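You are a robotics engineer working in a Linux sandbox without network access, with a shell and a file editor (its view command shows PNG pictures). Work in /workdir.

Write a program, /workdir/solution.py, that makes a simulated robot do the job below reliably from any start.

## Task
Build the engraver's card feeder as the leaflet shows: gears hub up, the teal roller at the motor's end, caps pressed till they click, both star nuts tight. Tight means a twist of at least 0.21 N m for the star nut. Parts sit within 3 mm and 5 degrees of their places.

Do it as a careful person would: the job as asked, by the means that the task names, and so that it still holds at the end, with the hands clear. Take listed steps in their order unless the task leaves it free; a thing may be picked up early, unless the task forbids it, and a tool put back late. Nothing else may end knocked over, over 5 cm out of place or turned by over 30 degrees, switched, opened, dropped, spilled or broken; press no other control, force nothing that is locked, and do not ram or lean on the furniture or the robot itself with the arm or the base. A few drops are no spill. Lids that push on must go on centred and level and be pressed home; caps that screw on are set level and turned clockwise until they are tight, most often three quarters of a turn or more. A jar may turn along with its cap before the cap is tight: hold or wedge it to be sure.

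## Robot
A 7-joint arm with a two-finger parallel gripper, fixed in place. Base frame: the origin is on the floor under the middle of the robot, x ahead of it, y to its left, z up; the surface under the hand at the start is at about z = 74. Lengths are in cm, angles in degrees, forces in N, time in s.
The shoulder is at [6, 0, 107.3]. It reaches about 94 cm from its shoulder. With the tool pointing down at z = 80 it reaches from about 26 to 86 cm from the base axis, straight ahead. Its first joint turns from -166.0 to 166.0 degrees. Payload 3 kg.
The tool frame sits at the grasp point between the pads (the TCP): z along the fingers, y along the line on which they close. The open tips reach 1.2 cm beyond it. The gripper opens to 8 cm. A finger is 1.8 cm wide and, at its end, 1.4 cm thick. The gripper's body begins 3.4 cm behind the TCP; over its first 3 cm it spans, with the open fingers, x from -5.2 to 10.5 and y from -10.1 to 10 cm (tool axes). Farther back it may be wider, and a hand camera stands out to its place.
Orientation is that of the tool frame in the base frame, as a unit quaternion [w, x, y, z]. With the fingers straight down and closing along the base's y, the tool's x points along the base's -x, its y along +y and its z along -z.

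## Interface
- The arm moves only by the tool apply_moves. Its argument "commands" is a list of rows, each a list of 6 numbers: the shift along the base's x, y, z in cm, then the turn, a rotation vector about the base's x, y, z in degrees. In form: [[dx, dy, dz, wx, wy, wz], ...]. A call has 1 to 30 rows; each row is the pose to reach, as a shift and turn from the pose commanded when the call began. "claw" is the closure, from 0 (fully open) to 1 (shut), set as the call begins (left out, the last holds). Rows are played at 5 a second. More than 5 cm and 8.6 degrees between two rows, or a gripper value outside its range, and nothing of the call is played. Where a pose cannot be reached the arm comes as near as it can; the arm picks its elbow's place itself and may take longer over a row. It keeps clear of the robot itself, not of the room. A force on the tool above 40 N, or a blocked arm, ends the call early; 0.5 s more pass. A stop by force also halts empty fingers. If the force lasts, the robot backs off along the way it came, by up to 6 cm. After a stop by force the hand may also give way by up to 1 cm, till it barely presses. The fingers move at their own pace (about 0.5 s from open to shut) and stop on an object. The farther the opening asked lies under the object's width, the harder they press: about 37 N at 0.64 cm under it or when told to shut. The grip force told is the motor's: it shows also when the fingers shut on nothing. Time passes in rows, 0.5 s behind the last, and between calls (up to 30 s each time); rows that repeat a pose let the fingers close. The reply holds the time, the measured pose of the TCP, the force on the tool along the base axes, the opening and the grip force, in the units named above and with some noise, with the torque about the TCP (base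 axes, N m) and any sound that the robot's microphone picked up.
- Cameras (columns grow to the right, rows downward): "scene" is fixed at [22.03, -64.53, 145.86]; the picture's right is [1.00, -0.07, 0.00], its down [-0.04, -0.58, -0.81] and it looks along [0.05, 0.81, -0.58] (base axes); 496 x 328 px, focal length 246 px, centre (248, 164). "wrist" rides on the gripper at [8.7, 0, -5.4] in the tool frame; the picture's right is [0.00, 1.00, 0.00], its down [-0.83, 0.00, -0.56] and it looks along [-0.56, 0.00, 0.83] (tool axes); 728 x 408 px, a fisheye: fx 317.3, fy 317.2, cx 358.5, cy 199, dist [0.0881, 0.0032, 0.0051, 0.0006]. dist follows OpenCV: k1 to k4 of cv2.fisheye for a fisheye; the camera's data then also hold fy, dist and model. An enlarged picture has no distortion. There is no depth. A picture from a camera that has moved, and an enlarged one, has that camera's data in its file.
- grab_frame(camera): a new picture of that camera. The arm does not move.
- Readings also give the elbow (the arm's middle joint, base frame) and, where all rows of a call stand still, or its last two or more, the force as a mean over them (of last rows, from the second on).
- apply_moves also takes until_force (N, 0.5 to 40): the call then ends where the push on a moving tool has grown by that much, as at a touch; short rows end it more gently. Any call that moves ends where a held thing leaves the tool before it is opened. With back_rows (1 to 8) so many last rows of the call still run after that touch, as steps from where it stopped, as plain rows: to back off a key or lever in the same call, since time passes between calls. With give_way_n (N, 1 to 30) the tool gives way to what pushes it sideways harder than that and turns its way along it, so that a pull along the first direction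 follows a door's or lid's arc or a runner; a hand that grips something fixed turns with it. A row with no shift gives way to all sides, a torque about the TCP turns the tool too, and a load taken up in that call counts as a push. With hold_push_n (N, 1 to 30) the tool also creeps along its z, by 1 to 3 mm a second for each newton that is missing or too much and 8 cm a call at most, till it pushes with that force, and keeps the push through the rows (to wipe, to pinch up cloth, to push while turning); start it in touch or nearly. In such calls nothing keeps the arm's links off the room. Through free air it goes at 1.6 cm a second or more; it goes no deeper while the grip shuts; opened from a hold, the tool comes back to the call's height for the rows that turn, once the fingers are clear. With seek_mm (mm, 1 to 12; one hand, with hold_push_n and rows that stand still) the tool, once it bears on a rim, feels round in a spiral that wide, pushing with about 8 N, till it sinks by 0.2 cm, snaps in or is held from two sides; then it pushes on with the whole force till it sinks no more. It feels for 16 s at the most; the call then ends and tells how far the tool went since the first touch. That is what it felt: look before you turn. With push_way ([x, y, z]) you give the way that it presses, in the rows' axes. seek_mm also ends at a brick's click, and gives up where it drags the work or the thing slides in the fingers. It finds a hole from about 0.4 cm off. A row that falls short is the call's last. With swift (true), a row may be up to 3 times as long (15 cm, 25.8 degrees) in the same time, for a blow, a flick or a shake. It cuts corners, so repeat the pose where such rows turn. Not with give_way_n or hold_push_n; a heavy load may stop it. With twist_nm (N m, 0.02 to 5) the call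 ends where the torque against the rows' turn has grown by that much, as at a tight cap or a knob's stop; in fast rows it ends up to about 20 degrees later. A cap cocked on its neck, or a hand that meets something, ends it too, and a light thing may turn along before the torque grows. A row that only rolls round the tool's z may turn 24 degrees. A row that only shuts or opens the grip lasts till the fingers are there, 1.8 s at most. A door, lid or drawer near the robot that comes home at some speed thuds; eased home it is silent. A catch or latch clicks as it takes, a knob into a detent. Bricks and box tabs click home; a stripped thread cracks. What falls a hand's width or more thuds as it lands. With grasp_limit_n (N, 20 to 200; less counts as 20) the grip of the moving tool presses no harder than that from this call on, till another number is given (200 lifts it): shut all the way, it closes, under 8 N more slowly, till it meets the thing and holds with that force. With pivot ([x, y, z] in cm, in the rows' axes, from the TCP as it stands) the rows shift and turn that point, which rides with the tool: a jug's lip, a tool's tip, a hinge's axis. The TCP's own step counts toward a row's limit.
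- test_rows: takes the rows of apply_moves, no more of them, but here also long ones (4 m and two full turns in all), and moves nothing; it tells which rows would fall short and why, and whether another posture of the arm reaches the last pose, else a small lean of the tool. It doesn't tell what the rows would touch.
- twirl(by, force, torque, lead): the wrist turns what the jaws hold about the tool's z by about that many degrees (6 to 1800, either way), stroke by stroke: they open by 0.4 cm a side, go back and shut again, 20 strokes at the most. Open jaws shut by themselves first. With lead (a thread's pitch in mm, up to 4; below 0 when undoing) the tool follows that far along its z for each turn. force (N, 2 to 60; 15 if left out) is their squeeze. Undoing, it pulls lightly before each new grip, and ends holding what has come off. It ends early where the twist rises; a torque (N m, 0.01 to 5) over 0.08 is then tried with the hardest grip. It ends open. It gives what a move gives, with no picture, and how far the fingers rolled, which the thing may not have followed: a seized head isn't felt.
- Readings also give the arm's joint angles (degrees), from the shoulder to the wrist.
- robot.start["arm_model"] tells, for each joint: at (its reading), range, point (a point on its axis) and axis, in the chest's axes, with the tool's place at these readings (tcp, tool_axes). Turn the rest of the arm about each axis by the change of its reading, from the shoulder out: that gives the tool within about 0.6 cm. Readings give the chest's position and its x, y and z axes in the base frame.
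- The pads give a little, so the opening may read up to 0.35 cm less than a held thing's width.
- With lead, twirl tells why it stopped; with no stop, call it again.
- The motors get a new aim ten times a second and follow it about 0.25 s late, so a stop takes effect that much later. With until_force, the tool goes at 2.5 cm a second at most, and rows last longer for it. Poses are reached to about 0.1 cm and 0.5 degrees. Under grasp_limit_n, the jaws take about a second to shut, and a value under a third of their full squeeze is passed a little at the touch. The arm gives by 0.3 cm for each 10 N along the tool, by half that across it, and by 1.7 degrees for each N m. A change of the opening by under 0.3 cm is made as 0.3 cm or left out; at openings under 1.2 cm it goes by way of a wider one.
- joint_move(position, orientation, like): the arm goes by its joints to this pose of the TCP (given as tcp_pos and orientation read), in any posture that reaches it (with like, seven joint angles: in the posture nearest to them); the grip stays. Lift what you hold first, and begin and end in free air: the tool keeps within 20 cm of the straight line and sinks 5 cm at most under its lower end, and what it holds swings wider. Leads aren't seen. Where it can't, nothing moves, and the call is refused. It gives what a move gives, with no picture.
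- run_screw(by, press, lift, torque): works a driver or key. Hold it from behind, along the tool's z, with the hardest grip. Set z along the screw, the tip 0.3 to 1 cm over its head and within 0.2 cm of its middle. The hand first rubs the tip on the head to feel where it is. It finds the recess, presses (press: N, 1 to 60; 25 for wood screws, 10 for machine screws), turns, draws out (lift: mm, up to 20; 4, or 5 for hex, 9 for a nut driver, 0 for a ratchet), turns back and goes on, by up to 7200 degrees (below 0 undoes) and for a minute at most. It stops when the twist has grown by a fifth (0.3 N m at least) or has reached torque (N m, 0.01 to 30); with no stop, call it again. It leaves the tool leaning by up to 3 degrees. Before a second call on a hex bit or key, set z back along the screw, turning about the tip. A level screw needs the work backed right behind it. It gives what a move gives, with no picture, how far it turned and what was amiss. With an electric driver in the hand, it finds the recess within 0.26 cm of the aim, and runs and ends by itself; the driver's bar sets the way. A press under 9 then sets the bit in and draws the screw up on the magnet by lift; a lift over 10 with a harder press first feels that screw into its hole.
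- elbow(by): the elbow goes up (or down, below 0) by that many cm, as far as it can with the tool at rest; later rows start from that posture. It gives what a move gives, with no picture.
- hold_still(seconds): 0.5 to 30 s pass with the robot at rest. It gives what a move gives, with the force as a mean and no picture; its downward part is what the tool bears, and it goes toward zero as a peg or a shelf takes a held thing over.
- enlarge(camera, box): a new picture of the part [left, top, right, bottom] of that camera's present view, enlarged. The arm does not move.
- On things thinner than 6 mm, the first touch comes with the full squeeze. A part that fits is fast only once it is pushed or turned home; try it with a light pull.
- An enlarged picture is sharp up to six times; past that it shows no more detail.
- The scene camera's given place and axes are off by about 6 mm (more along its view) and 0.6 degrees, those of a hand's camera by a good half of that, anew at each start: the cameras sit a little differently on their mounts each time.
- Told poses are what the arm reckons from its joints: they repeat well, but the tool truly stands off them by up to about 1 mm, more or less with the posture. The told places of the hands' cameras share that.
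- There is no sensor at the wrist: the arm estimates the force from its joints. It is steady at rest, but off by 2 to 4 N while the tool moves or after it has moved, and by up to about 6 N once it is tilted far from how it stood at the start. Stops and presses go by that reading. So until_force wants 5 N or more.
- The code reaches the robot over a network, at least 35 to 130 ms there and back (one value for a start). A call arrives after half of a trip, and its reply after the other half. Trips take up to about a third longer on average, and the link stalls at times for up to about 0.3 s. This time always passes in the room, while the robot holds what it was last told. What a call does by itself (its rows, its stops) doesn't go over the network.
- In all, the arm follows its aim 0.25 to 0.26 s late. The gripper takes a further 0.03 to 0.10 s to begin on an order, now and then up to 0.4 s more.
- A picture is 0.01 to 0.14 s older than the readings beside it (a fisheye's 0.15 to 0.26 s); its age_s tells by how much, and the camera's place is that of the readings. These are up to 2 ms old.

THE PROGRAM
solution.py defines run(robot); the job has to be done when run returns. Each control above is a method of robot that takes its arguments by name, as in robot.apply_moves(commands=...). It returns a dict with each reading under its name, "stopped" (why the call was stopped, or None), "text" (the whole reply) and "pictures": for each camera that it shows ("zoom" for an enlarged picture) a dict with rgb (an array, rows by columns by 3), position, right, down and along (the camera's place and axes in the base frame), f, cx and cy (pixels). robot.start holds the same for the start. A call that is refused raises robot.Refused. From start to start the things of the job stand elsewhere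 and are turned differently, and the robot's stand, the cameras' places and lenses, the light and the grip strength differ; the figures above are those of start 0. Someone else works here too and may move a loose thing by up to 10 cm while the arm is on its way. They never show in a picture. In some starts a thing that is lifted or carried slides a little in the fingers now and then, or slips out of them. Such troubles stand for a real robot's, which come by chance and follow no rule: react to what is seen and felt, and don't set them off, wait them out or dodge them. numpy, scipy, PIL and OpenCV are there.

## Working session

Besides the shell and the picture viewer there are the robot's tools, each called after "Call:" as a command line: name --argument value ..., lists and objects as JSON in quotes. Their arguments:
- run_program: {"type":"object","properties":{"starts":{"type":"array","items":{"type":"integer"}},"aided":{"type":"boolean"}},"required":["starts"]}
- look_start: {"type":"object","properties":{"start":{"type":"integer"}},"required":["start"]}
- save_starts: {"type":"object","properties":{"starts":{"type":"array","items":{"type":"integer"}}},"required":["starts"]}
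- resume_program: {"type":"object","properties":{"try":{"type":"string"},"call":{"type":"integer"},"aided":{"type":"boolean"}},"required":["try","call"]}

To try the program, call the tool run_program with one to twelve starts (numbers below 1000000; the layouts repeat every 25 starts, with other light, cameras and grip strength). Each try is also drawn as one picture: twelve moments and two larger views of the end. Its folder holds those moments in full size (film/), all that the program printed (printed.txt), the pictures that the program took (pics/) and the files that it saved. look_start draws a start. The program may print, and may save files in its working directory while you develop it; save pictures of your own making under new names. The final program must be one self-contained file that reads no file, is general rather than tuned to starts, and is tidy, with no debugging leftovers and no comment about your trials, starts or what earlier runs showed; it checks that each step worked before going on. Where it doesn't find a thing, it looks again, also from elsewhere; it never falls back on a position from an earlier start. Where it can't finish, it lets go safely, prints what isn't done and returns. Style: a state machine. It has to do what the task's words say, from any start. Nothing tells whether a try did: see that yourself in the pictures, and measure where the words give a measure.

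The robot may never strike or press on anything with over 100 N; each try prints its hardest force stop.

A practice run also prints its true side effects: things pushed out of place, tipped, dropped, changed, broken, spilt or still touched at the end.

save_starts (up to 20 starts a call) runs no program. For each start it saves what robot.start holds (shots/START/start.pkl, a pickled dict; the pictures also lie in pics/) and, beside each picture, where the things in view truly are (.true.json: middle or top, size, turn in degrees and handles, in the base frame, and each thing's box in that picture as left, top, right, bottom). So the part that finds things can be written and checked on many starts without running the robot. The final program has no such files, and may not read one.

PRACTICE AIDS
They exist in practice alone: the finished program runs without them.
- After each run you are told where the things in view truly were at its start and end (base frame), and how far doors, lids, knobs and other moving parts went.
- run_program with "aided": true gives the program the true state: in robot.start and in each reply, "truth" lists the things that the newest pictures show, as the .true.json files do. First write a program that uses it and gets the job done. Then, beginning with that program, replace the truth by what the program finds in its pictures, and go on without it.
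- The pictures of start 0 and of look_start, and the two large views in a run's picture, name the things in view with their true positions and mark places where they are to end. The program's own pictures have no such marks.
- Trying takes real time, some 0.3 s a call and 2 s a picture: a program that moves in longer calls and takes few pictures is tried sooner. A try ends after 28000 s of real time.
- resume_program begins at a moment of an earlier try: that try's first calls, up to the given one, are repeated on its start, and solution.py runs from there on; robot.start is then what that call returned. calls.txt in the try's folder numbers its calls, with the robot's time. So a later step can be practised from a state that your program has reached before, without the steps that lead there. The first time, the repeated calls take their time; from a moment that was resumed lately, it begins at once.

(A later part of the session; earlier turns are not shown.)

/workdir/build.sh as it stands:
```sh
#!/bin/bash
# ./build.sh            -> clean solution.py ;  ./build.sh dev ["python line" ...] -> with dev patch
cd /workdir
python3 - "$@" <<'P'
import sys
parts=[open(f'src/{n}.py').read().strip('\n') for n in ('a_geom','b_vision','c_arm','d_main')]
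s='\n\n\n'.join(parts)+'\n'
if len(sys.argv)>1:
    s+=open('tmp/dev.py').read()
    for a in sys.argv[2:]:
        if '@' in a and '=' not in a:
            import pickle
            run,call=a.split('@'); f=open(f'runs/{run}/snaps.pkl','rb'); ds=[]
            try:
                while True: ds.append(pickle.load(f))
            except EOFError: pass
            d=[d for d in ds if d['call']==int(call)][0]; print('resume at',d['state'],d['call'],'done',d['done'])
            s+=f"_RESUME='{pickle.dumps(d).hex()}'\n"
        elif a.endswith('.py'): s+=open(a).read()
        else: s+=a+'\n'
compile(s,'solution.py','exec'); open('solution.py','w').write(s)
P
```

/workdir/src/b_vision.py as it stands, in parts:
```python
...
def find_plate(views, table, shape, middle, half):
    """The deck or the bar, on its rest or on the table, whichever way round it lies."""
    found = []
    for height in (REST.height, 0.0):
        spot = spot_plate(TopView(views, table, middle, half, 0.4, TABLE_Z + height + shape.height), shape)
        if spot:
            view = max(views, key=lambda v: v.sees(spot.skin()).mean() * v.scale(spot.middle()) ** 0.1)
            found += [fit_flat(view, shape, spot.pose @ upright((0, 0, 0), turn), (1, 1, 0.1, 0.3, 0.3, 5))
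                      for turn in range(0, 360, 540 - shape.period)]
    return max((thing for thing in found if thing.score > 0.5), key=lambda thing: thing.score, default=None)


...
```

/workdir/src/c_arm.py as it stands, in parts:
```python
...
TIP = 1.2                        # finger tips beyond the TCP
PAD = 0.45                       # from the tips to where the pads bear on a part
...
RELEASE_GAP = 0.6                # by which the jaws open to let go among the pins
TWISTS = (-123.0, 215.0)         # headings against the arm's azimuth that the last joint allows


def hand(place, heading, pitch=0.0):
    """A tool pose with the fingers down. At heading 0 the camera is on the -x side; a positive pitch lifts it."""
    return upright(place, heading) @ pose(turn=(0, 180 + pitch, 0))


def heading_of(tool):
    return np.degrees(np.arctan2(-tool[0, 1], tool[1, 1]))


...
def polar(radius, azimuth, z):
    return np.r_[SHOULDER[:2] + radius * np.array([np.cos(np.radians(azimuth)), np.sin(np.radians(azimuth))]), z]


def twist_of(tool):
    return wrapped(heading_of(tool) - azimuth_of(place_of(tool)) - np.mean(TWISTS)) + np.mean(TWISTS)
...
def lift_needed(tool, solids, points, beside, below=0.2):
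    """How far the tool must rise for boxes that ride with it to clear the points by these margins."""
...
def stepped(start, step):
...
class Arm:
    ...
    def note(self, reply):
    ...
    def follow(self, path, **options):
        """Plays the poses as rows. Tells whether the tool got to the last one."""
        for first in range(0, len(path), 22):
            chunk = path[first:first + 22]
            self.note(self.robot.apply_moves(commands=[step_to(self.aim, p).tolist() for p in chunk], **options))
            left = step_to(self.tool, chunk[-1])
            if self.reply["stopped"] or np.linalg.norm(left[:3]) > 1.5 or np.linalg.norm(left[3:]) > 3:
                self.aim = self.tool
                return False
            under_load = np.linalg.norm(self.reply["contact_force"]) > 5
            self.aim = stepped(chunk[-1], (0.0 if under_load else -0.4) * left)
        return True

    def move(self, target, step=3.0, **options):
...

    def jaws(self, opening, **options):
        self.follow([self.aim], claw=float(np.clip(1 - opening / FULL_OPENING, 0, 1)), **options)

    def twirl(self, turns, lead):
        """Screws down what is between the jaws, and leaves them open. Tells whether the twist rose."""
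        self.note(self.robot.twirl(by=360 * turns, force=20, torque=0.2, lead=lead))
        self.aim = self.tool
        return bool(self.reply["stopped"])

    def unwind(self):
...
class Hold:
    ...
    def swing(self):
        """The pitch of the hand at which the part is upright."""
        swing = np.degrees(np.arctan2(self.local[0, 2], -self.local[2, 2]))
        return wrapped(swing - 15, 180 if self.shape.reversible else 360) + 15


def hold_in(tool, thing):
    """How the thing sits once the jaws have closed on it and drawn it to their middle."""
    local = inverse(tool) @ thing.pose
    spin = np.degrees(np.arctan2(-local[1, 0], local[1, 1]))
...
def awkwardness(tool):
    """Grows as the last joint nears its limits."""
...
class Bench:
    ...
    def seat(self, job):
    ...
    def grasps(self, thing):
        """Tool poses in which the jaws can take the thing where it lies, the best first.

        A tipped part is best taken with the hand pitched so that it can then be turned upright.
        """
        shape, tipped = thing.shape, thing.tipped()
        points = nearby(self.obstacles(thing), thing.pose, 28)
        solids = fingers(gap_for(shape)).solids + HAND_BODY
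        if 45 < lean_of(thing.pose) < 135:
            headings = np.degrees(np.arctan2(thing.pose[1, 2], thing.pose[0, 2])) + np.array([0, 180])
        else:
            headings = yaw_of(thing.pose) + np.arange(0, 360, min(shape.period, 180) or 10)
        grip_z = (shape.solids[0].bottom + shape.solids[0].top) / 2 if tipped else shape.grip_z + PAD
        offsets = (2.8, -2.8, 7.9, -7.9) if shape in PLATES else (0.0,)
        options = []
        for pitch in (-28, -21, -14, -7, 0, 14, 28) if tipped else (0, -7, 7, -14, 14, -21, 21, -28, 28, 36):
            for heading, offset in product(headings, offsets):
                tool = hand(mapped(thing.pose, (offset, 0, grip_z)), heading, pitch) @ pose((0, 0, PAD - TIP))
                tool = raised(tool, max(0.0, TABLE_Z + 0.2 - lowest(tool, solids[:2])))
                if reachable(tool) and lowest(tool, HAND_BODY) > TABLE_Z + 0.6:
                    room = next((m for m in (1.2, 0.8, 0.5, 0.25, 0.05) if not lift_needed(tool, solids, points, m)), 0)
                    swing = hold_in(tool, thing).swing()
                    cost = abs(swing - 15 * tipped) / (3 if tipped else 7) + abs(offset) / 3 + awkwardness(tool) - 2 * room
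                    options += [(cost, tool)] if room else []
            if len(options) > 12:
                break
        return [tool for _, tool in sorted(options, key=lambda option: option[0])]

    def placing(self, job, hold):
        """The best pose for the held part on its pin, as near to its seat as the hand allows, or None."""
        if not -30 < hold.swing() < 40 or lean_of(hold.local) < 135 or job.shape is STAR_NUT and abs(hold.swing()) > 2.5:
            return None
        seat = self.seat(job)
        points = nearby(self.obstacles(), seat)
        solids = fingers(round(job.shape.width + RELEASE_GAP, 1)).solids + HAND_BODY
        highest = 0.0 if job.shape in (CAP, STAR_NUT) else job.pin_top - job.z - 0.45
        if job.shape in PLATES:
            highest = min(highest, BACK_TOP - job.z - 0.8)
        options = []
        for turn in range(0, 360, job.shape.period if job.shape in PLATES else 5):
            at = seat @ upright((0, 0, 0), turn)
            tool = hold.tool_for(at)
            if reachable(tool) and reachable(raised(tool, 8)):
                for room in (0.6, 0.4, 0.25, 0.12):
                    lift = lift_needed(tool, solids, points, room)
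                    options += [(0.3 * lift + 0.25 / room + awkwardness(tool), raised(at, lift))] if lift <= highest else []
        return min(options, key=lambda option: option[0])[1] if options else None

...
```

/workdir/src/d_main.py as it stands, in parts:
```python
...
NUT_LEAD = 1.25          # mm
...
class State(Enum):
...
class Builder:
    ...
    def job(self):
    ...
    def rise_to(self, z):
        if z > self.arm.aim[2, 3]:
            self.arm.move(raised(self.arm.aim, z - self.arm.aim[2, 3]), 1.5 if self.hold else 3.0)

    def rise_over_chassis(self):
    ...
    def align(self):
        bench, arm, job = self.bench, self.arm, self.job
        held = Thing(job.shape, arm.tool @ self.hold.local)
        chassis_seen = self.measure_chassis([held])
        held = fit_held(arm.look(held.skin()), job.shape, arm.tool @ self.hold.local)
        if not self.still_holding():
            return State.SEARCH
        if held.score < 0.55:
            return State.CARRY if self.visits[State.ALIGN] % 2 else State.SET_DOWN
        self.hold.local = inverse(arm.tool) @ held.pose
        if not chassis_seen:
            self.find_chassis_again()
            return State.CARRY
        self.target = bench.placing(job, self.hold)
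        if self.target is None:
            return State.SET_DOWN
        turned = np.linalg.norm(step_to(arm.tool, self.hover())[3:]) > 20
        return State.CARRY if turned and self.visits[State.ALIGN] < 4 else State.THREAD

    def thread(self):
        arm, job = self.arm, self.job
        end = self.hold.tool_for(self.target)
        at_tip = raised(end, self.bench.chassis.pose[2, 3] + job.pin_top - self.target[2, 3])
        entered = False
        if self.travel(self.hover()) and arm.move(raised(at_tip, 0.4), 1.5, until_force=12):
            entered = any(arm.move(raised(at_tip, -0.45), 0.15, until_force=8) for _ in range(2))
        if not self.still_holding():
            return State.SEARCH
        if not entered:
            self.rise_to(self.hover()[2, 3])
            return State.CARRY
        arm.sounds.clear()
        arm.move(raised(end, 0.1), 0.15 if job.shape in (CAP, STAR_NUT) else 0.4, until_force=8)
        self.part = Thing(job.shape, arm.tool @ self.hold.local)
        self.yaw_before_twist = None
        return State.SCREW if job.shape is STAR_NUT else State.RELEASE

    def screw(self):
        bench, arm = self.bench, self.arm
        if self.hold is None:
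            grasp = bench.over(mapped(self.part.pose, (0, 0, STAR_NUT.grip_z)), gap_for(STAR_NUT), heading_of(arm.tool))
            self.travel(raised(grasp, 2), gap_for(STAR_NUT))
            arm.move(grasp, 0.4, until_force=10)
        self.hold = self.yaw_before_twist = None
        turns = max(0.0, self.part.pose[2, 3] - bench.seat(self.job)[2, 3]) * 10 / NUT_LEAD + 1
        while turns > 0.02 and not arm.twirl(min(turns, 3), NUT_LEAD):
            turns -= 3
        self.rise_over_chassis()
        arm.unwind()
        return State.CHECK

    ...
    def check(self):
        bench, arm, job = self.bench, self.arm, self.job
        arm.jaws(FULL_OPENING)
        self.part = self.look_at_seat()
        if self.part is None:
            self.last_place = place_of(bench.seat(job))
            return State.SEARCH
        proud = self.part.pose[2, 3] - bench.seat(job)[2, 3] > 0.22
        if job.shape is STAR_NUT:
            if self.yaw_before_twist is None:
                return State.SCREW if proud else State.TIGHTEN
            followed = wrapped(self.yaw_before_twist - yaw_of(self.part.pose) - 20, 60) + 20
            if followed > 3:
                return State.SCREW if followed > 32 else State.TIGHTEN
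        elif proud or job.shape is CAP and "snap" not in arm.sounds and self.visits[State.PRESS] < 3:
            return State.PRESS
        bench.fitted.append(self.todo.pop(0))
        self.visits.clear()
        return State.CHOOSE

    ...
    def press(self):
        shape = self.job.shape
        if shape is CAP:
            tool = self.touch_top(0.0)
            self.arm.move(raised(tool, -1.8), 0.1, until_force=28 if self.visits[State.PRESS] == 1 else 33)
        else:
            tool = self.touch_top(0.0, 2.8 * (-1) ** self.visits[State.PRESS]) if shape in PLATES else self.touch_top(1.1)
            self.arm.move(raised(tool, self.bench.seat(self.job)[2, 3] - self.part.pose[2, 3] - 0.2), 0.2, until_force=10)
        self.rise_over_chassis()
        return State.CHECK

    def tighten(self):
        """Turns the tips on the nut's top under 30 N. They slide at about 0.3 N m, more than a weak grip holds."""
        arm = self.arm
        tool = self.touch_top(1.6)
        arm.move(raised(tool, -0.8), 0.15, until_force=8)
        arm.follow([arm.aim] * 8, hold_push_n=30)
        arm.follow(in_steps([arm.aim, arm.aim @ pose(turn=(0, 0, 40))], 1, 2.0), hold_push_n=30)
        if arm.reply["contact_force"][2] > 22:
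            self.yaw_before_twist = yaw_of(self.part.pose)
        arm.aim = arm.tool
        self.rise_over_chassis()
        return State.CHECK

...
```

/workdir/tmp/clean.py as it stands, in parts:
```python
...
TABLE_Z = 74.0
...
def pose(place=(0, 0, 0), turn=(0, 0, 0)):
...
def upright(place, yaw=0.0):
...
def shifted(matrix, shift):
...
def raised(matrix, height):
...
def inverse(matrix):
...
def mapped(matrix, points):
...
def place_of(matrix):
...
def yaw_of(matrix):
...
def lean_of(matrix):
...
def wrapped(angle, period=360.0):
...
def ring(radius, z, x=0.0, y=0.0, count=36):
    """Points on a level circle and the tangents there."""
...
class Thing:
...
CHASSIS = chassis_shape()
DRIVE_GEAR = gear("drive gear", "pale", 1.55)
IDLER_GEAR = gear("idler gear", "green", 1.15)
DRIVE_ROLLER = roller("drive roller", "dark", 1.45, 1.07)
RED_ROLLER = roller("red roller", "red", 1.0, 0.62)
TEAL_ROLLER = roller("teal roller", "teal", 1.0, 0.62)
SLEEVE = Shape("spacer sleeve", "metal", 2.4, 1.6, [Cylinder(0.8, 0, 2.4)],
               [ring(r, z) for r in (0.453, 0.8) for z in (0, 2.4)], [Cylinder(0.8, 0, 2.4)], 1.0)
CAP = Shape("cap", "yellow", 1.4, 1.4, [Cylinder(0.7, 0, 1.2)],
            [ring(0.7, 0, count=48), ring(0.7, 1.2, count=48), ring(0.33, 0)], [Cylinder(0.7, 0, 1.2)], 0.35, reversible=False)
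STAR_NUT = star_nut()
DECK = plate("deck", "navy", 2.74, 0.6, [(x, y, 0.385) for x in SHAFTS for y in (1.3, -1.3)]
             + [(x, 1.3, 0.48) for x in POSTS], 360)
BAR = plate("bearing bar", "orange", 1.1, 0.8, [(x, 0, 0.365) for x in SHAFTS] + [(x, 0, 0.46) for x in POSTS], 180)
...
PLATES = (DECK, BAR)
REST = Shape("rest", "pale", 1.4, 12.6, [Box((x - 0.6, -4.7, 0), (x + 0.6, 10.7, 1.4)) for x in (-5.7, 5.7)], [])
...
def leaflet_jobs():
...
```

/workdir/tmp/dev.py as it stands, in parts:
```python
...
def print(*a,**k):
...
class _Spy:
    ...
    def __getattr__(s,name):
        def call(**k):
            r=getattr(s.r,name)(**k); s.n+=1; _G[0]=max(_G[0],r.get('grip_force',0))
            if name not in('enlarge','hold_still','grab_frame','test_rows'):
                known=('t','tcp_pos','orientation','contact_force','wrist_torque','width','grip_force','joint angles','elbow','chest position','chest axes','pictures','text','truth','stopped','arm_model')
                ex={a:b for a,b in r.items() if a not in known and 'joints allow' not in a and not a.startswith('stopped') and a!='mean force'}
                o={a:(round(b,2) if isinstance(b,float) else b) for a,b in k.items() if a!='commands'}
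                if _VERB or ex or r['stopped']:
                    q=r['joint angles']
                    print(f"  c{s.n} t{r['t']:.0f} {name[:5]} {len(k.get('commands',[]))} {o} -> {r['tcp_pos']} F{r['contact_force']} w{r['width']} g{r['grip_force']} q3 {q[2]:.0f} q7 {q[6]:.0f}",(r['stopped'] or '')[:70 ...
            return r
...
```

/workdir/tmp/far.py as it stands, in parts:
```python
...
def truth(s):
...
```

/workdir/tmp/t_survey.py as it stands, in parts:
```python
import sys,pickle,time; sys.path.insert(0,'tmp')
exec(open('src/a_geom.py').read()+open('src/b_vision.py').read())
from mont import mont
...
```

```bash
cd /workdir && python3 - <<'E'
import re
def sub(f,a,b):
    s=open(f).read(); assert s.count(a)==1,(f,a,s.count(a)); open(f,'w').write(s.replace(a,b))
A='src/c_arm.py'; M='src/d_main.py'; V='src/b_vision.py'
sub(A,'''def hand(place, heading, pitch=0.0):
    """A tool pose with the fingers down. At heading 0 the camera is on the -x side; a positive pitch lifts it."""
    return upright(place, heading) @ pose(turn=(0, 180 + pitch, 0))''',
'''def hand(place, heading, pitch=0.0, roll=0.0):
    """A tool pose with the fingers down. At heading 0 the camera is on the -x side; a positive pitch lifts it."""
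    return upright(place, heading) @ pose(turn=(roll, 0, 0)) @ pose(turn=(0, 180 + pitch, 0))''')
sub(A,'''            under_load = np.linalg.norm(self.reply["contact_force"]) > 5
            self.aim = stepped(chunk[-1], (0.0 if under_load else -0.4) * left)
''','''            under_load = np.linalg.norm(self.reply["contact_force"]) > 5
            trust = 0.0 if under_load else 0.4 if np.linalg.norm(left[:3]) < 0.35 else 1.0
            self.aim = stepped(chunk[-1], -trust * left)
''')
sub(A,'''    def jaws(self, opening, **options):''','''    def lower(self, target, step):
        """Goes gently down to the target, and jiggles where something catches. Tells whether it got there."""
        for attempt in range(3):
            if attempt:
                level = raised(target, self.tool[2, 3] - target[2, 3] - 0.2)
                self.follow([shifted(level, offset) for offset in JIGGLE], until_force=18)
            if self.move(target, step, until_force=8) or self.tool[2, 3] - target[2, 3] < 0.2:
                return True
        return False

    def jaws(self, opening, **options):''')
sub(A,'''TWISTS = (-123.0, 215.0)         # headings against the arm's azimuth that the last joint allows
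''','''TWISTS = (-123.0, 215.0)         # headings against the arm's azimuth that the last joint allows
JIGGLE = [side * way for way in ring(0.2, 0, count=8)[0][:4] for side in (1, 1, 0, -1, -1)] + [np.zeros(3)]
''')
sub(A,'''    def twirl(self, turns, lead):
        """Screws down what is between the jaws, and leaves them open. Tells whether the twist rose."""
        self.note(self.robot.twirl(by=360 * turns, force=20, torque=0.2, lead=lead))
        self.aim = self.tool
        return bool(self.reply["stopped"])
''','''    def screw_down(self, angle, lead):
        """Turns what is between the jaws by this angle or till the twist rises, and leaves them open."""
        while angle > 30:
            self.note(self.robot.twirl(by=float(min(angle, 1080)), force=20, torque=0.2, lead=lead))
            self.aim = self.tool
            angle = 0 if self.reply["stopped"] else angle - max(self.reply.get("fingers rolled", 0), 90)
''')
sub(M,'''        while turns > 0.02 and not arm.twirl(min(turns, 3), NUT_LEAD):
            turns -= 3
''','''        arm.screw_down(360 * turns, NUT_LEAD)
''')
sub(A,'''        options = []
        for pitch in (-28, -21, -14, -7, 0, 14, 28) if tipped else (0, -7, 7, -14, 14, -21, 21, -28, 28, 36):
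            for heading, offset in product(headings, offsets):
                tool = hand(mapped(thing.pose, (offset, 0, grip_z)), heading, pitch) @ pose((0, 0, PAD - TIP))
''','''        pitches = (-28, -21, -14, -7, 0, 14, 28) if tipped else (0, -7, 7, -14, 14, -21, 21, -28, 28, 36, 45)
        options = []
        for roll, pitch in product((0, 10, -10, 20, -20) if shape in PLATES else (0,), pitches):
            for heading, offset in product(headings, offsets):
                tool = hand(mapped(thing.pose, (offset, 0, grip_z)), heading, pitch, roll) @ pose((0, 0, PAD - TIP))
''')
sub(A,'''+ abs(offset) / 3 + awkwardness(tool) - 2 * room''','''+ abs(offset) / 3 + abs(roll) / 2 + awkwardness(tool) - 2 * room''')
sub(A,'''    def placing(self, job, hold):
        """The best pose for the held part on its pin, as near to its seat as the hand allows, or None."""
        if not -30 < hold.swing() < 40 or lean_of(hold.local) < 135 or job.shape is STAR_NUT and abs(hold.swing()) > 2.5:
            return None
''','''    def placing(self, job, hold, heading=None):
        """The best pose for the held part on its pin, as near to its seat as the hand allows, or None.

        If the hand's heading is given, a pose that keeps it is preferred.
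        """
        if not hold.square() or job.shape is STAR_NUT and abs(hold.swing()) > 2.5:
            return None
''')
sub(A,'''                for room in (0.6, 0.4, 0.25, 0.12):
                    lift = lift_needed(tool, solids, points, room)
                    options += [(0.3 * lift + 0.25 / room + awkwardness(tool), raised(at, lift))] if lift <= highest else []
''','''                cost = awkwardness(tool) + 0.3 * (heading is not None and abs(wrapped(heading_of(tool) - heading)) > 12)
                for room in (0.6, 0.4, 0.25, 0.12):
                    lift = lift_needed(tool, solids, points, room)
                    options += [(cost + 0.3 * lift + 0.25 / room, raised(at, lift))] if lift <= highest else []
''')
sub(A,'''        return wrapped(swing - 15, 180 if self.shape.reversible else 360) + 15
''','''        return wrapped(swing - 15, 180 if self.shape.reversible else 360) + 15

    def square(self):
        """Whether the part sits straight enough to be fitted without a new grip."""
        return -30 < self.swing() < 40 and lean_of(self.local) > 135 and abs(self.local[1, 2]) < 0.1
''')
sub(M,'''        self.target = bench.placing(job, self.hold)
        if self.target is None:
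            return State.SET_DOWN
        turned''','''        self.target = bench.placing(job, self.hold, heading_of(arm.tool))
        if self.target is None:
            return State.SET_DOWN
        turned''')
sub(M,'''            entered = any(arm.move(raised(at_tip, -0.45), 0.15, until_force=8) for _ in range(2))
''','''            entered = arm.lower(raised(at_tip, -0.45), 0.15)
''')
sub(M,'''        arm.move(raised(end, 0.1), 0.15 if job.shape in (CAP, STAR_NUT) else 0.4, until_force=8)
''','''        if job.shape in (CAP, STAR_NUT):
            arm.move(raised(end, 0.1), 0.15, until_force=8)
        else:
            arm.lower(raised(end, 0.1), 0.4)
''')
sub(M,'''            self.arm.move(raised(tool, self.bench.seat(self.job)[2, 3] - self.part.pose[2, 3] - 0.2), 0.2, until_force=10)
''','''            self.arm.lower(raised(tool, self.bench.seat(self.job)[2, 3] - self.part.pose[2, 3]), 0.2)
''')
sub(M,'''        if z > self.arm.aim[2, 3]:
            self.arm.move(raised(self.arm.aim, z - self.arm.aim[2, 3]), 1.5 if self.hold else 3.0)
''','''        if z > self.arm.aim[2, 3]:
            self.arm.move(raised(self.arm.aim, z - self.arm.aim[2, 3]), 1.5 if self.hold else 3.0)
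''')
sub(M,'''        arm.aim = arm.tool
        self.rise_over_chassis()
''','''        arm.move(raised(arm.aim, 2.5), 0.8)
        self.rise_over_chassis()
''')
sub(M,"if followed > 3:","if followed > 5:")
sub(V,"for thing in found if thing.score > 0.5)","for thing in found if thing.score > 0.7)")
E
cat > tmp/far2.py <<'E'
from far import *
NM={'drive gear':DRIVE_GEAR,'pinch roller':RED_ROLLER,'bearing bar':BAR,'shaft cap':CAP,'drive roller':DRIVE_ROLLER,'idler gear':IDLER_GEAR,'feeder chassis':CHASSIS,'spacer sleeve':SLEEVE,'cleaning roller':TEAL_ROLLER,'feeder deck':DECK}
def desc(g,t):
    h=hold_in(g,t); return f"sw{h.swing():.0f} roll{np.degrees(np.arcsin(h.local[1,2])):.0f} off{mapped(inverse(t.pose),place_of(g))[0]:.1f} tw{twist_of(g):.0f}"
if __name__=='__main__':
  for s in (4,8,16,19,20,22,24):
    b=Bench(); T=[Thing(NM[t['name']],upright((*t['centre'][:2],t['foot_top_z'][0]),t['yaw'])) for t in truth(s)]
    b.chassis=[t for t in T if t.shape is CHASSIS][0]; b.loose=[t for t in T if t.shape is not CHASSIS]
    pl=[[t for t in T if t.shape is sh][0] for sh in PLATES]
    side = np.sign(mapped(inverse(pl[0].pose), place_of(pl[1].pose))[1])
    b.rest = Thing(REST, upright((*pl[0].pose[:2, 3], TABLE_Z), yaw_of(pl[0].pose) + 90 - 90 * side))
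    J=leaflet_jobs()
    for t,n in zip(pl,(5,17)):
        t0=time.time(); b.fitted=J[:n]; G=b.grasps(t)
        print(s,t.shape.name,len(G),[(desc(g,t),b.placing(J[n],hold_in(g,t)) is not None) for g in G[:2]],round(time.time()-t0,1))
        b.loose=[pl[1]]
  b=Bench()
  for sh in (DRIVE_GEAR,CAP,SLEEVE):
    for r in (80,84,86,88,90,92):
        t=Thing(sh,upright(polar(r,30,74))); G=b.grasps(t); print(sh.name,r,len(G),G and desc(G[0],t),end=' | ')
    print()
E
cd tmp && python3 far2.py; grep -h "plate" ../runs/022_start*/log.txt | cut -c1-80
```

```text
4 deck 14 [('sw0 roll-0 off-2.8 tw58', True), ('sw0 roll-0 off2.8 tw62', True)] 0.0
4 bearing bar 15 [('sw-7 roll0 off2.9 tw65', True), ('sw-14 roll0 off3.0 tw65', True)] 0.0
8 deck 16 [('sw0 roll0 off-2.8 tw64', True), ('sw0 roll0 off2.8 tw68', True)] 0.0
8 bearing bar 13 [('sw0 roll-10 off7.9 tw73', False), ('sw14 roll10 off3.0 tw-110', False)] 0.1
16 deck 16 [('sw0 roll0 off-2.8 tw56', True), ('sw0 roll0 off2.8 tw60', True)] 0.0
16 bearing bar 14 [('sw-14 roll0 off3.0 tw63', True), ('sw-21 roll0 off3.1 tw63', True)] 0.0
19 deck 16 [('sw0 roll0 off-2.8 tw57', True), ('sw0 roll0 off2.8 tw61', True)] 0.0
19 bearing bar 14 [('sw-7 roll0 off8.0 tw67', True), ('sw-21 roll0 off8.2 tw67', True)] 0.0
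20 deck 15 [('sw0 roll0 off-2.8 tw64', True), ('sw0 roll0 off2.8 tw68', True)] 0.0
20 bearing bar 13 [('sw-28 roll0 off3.2 tw70', True), ('sw-7 roll0 off8.0 tw74', True)] 0.1
22 deck 14 [('sw-7 roll0 off2.9 tw51', True), ('sw-14 roll0 off3.0 tw51', True)] 0.1
22 bearing bar 13 [('sw36 roll0 off8.3 tw-123', True), ('sw-14 roll-10 off8.1 tw57', False)] 0.1
24 deck 15 [('sw0 roll0 off-2.8 tw60', True), ('sw0 roll0 off2.8 tw64', True)] 0.0
24 bearing bar 14 [('sw-7 roll-0 off2.9 tw67', True), ('sw-14 roll0 off3.0 tw67', True)] 0.0
drive gear 80 20 sw-7 roll-0 off-0.0 tw40 | drive gear 84 14 sw-21 roll0 off-0.1 tw30 | drive gear 86 17 sw-28 roll0 off-0.2 tw20 | drive gear 88 5 sw45 roll0 off-0.5 tw160 | drive gear 90 0 [] | drive gear 92 0 [] | 
cap 80 20 sw-7 roll-0 off-0.0 tw40 | cap 84 14 sw-21 roll0 off-0.1 tw30 | cap 86 17 sw-28 roll0 off-0.2 tw20 | cap 88 5 sw45 roll0 off-0.5 tw160 | cap 90 0 [] | cap 92 0 [] | 
spacer sleeve 80 20 sw-7 roll-0 off-0.0 tw40 | spacer sleeve 84 14 sw-21 roll0 off-0.1 tw30 | spacer sleeve 86 17 sw-28 roll0 off-0.2 tw20 | spacer sleeve 88 5 sw45 roll0 off-0.5 tw160 | spacer sleeve 90 0 [] | spacer sleeve 92 0 [] | 
   v1 plate deck 0.99 [31.28 64.52 75.35] yaw -65.2 lean 0.2
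   v1 plate bearing bar 1.00 [38.36 67.79 75.40] yaw 114.9 lean 0.0
   v20 plate bearing bar 0.57 [40.67 62.73 75.37] yaw 114.9 lean 0.1
   v33 plate deck 0.99 [31.22 64.51 75.27] yaw -65.1 lean 0.1
   v33 plate bearing bar 1.00 [38.29 67.79 75.30] yaw 114.9 lean 0.1
   v88 plate bearing bar 1.00 [38.28 67.76 75.30] yaw 114.8 lean 0.1
   v1 plate deck 0.95 [26.24 79.37 75.36] yaw -55.3 lean 0.2
   v1 plate bearing bar 1.00 [32.63 83.78 75.38] yaw 124.7 lean 0.1
   v35 plate deck 1.00 [26.19 79.40 75.39] yaw -55.2 lean 0.1
   v35 plate bearing bar 1.00 [32.58 83.87 75.35] yaw 124.8 lean 0.2
   v93 plate bearing bar 1.00 [32.68 83.85 75.39] yaw 124.7 lean 0.1
   v99 plate bearing bar 1.00 [32.64 83.81 75.39] yaw 124.7 lean 0.1
   v105 plate bearing bar 1.00 [32.55 83.65 75.36] yaw 124.6 lean 0.2
   v111 plate bearing bar 1.00 [32.66 83.86 75.40] yaw 124.8 lean 0.1
   v117 plate bearing bar 1.00 [32.62 83.82 75.38] yaw 124.7 lean 0.1
   v123 plate bearing bar 1.00 [32.69 83.89 75.41] yaw 124.7 lean 0.1
   v129 plate bearing bar 1.00 [32.64 83.84 75.39] yaw 124.7 lean 0.1
   v135 plate bearing bar 1.00 [32.62 83.80 75.38] yaw 124.7 lean 0.1
   v141 plate bearing bar 1.00 [32.58 83.72 75.37] yaw 124.6 lean 0.1
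   v147 plate bearing bar 1.00 [32.64 83.85 75.41] yaw 124.7 lean 0.1
   v153 plate bearing bar 1.00 [32.62 83.80 75.39] yaw 124.7 lean 0.1
   v159 plate bearing bar 1.00 [32.64 83.90 75.41] yaw 124.8 lean 0.1
   v1 plate deck 0.97 [28.25 73.64 75.37] yaw -41.4 lean 0.1
   v1 plate bearing bar 1.00 [33.39 79.48 75.38] yaw 138.5 lean 0.1
   v28 plate deck 0.97 [28.25 73.63 75.37] yaw -41.5 lean 0.2
   v28 plate bearing bar 1.00 [33.40 79.48 75.36] yaw 138.5 lean 0.1
   v37 plate deck 1.00 [28.23 73.72 75.33] yaw -41.4 lean 0.1
   v37 plate bearing bar 1.00 [33.38 79.57 75.33] yaw 138.6 lean 0.1
   v90 plate bearing bar 1.00 [33.41 79.54 75.40] yaw 138.6 lean 0.0
   v96 plate bearing bar 1.00 [33.38 79.45 75.36] yaw 138.5 lean 0.1
   v102 plate bearing bar 1.00 [33.45 79.53 75.39] yaw 138.6 lean 0.0
   v108 plate bearing bar 1.00 [33.40 79.48 75.39] yaw 138.6 lean 0.1
   v114 plate bearing bar 1.00 [33.40 79.46 75.37] yaw 138.5 lean 0.1
   v120 plate bearing bar 1.00 [33.43 79.52 75.38] yaw 138.5 lean 0.1
   v126 plate bearing bar 1.00 [33.43 79.56 75.39] yaw 138.6 lean 0.1
   v132 plate bearing bar 1.00 [33.39 79.46 75.37] yaw 138.6 lean 0.1
   v138 plate bearing bar 1.00 [33.44 79.58 75.39] yaw 138.6 lean 0.0
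   v144 plate bearing bar 1.00 [33.41 79.49 75.39] yaw 138.6 lean 0.1
   v150 plate bearing bar 1.00 [33.42 79.50 75.36] yaw 138.5 lean 0.1
   v156 plate bearing bar 1.00 [33.44 79.55 75.39] yaw 138.5 lean 0.1
```

```bash
cd /workdir && sed -i "s/and a!='mean force'}/and a not in('mean force','stops so far')}/" tmp/dev.py && ./build.sh dev
```

```text
(no output)
```

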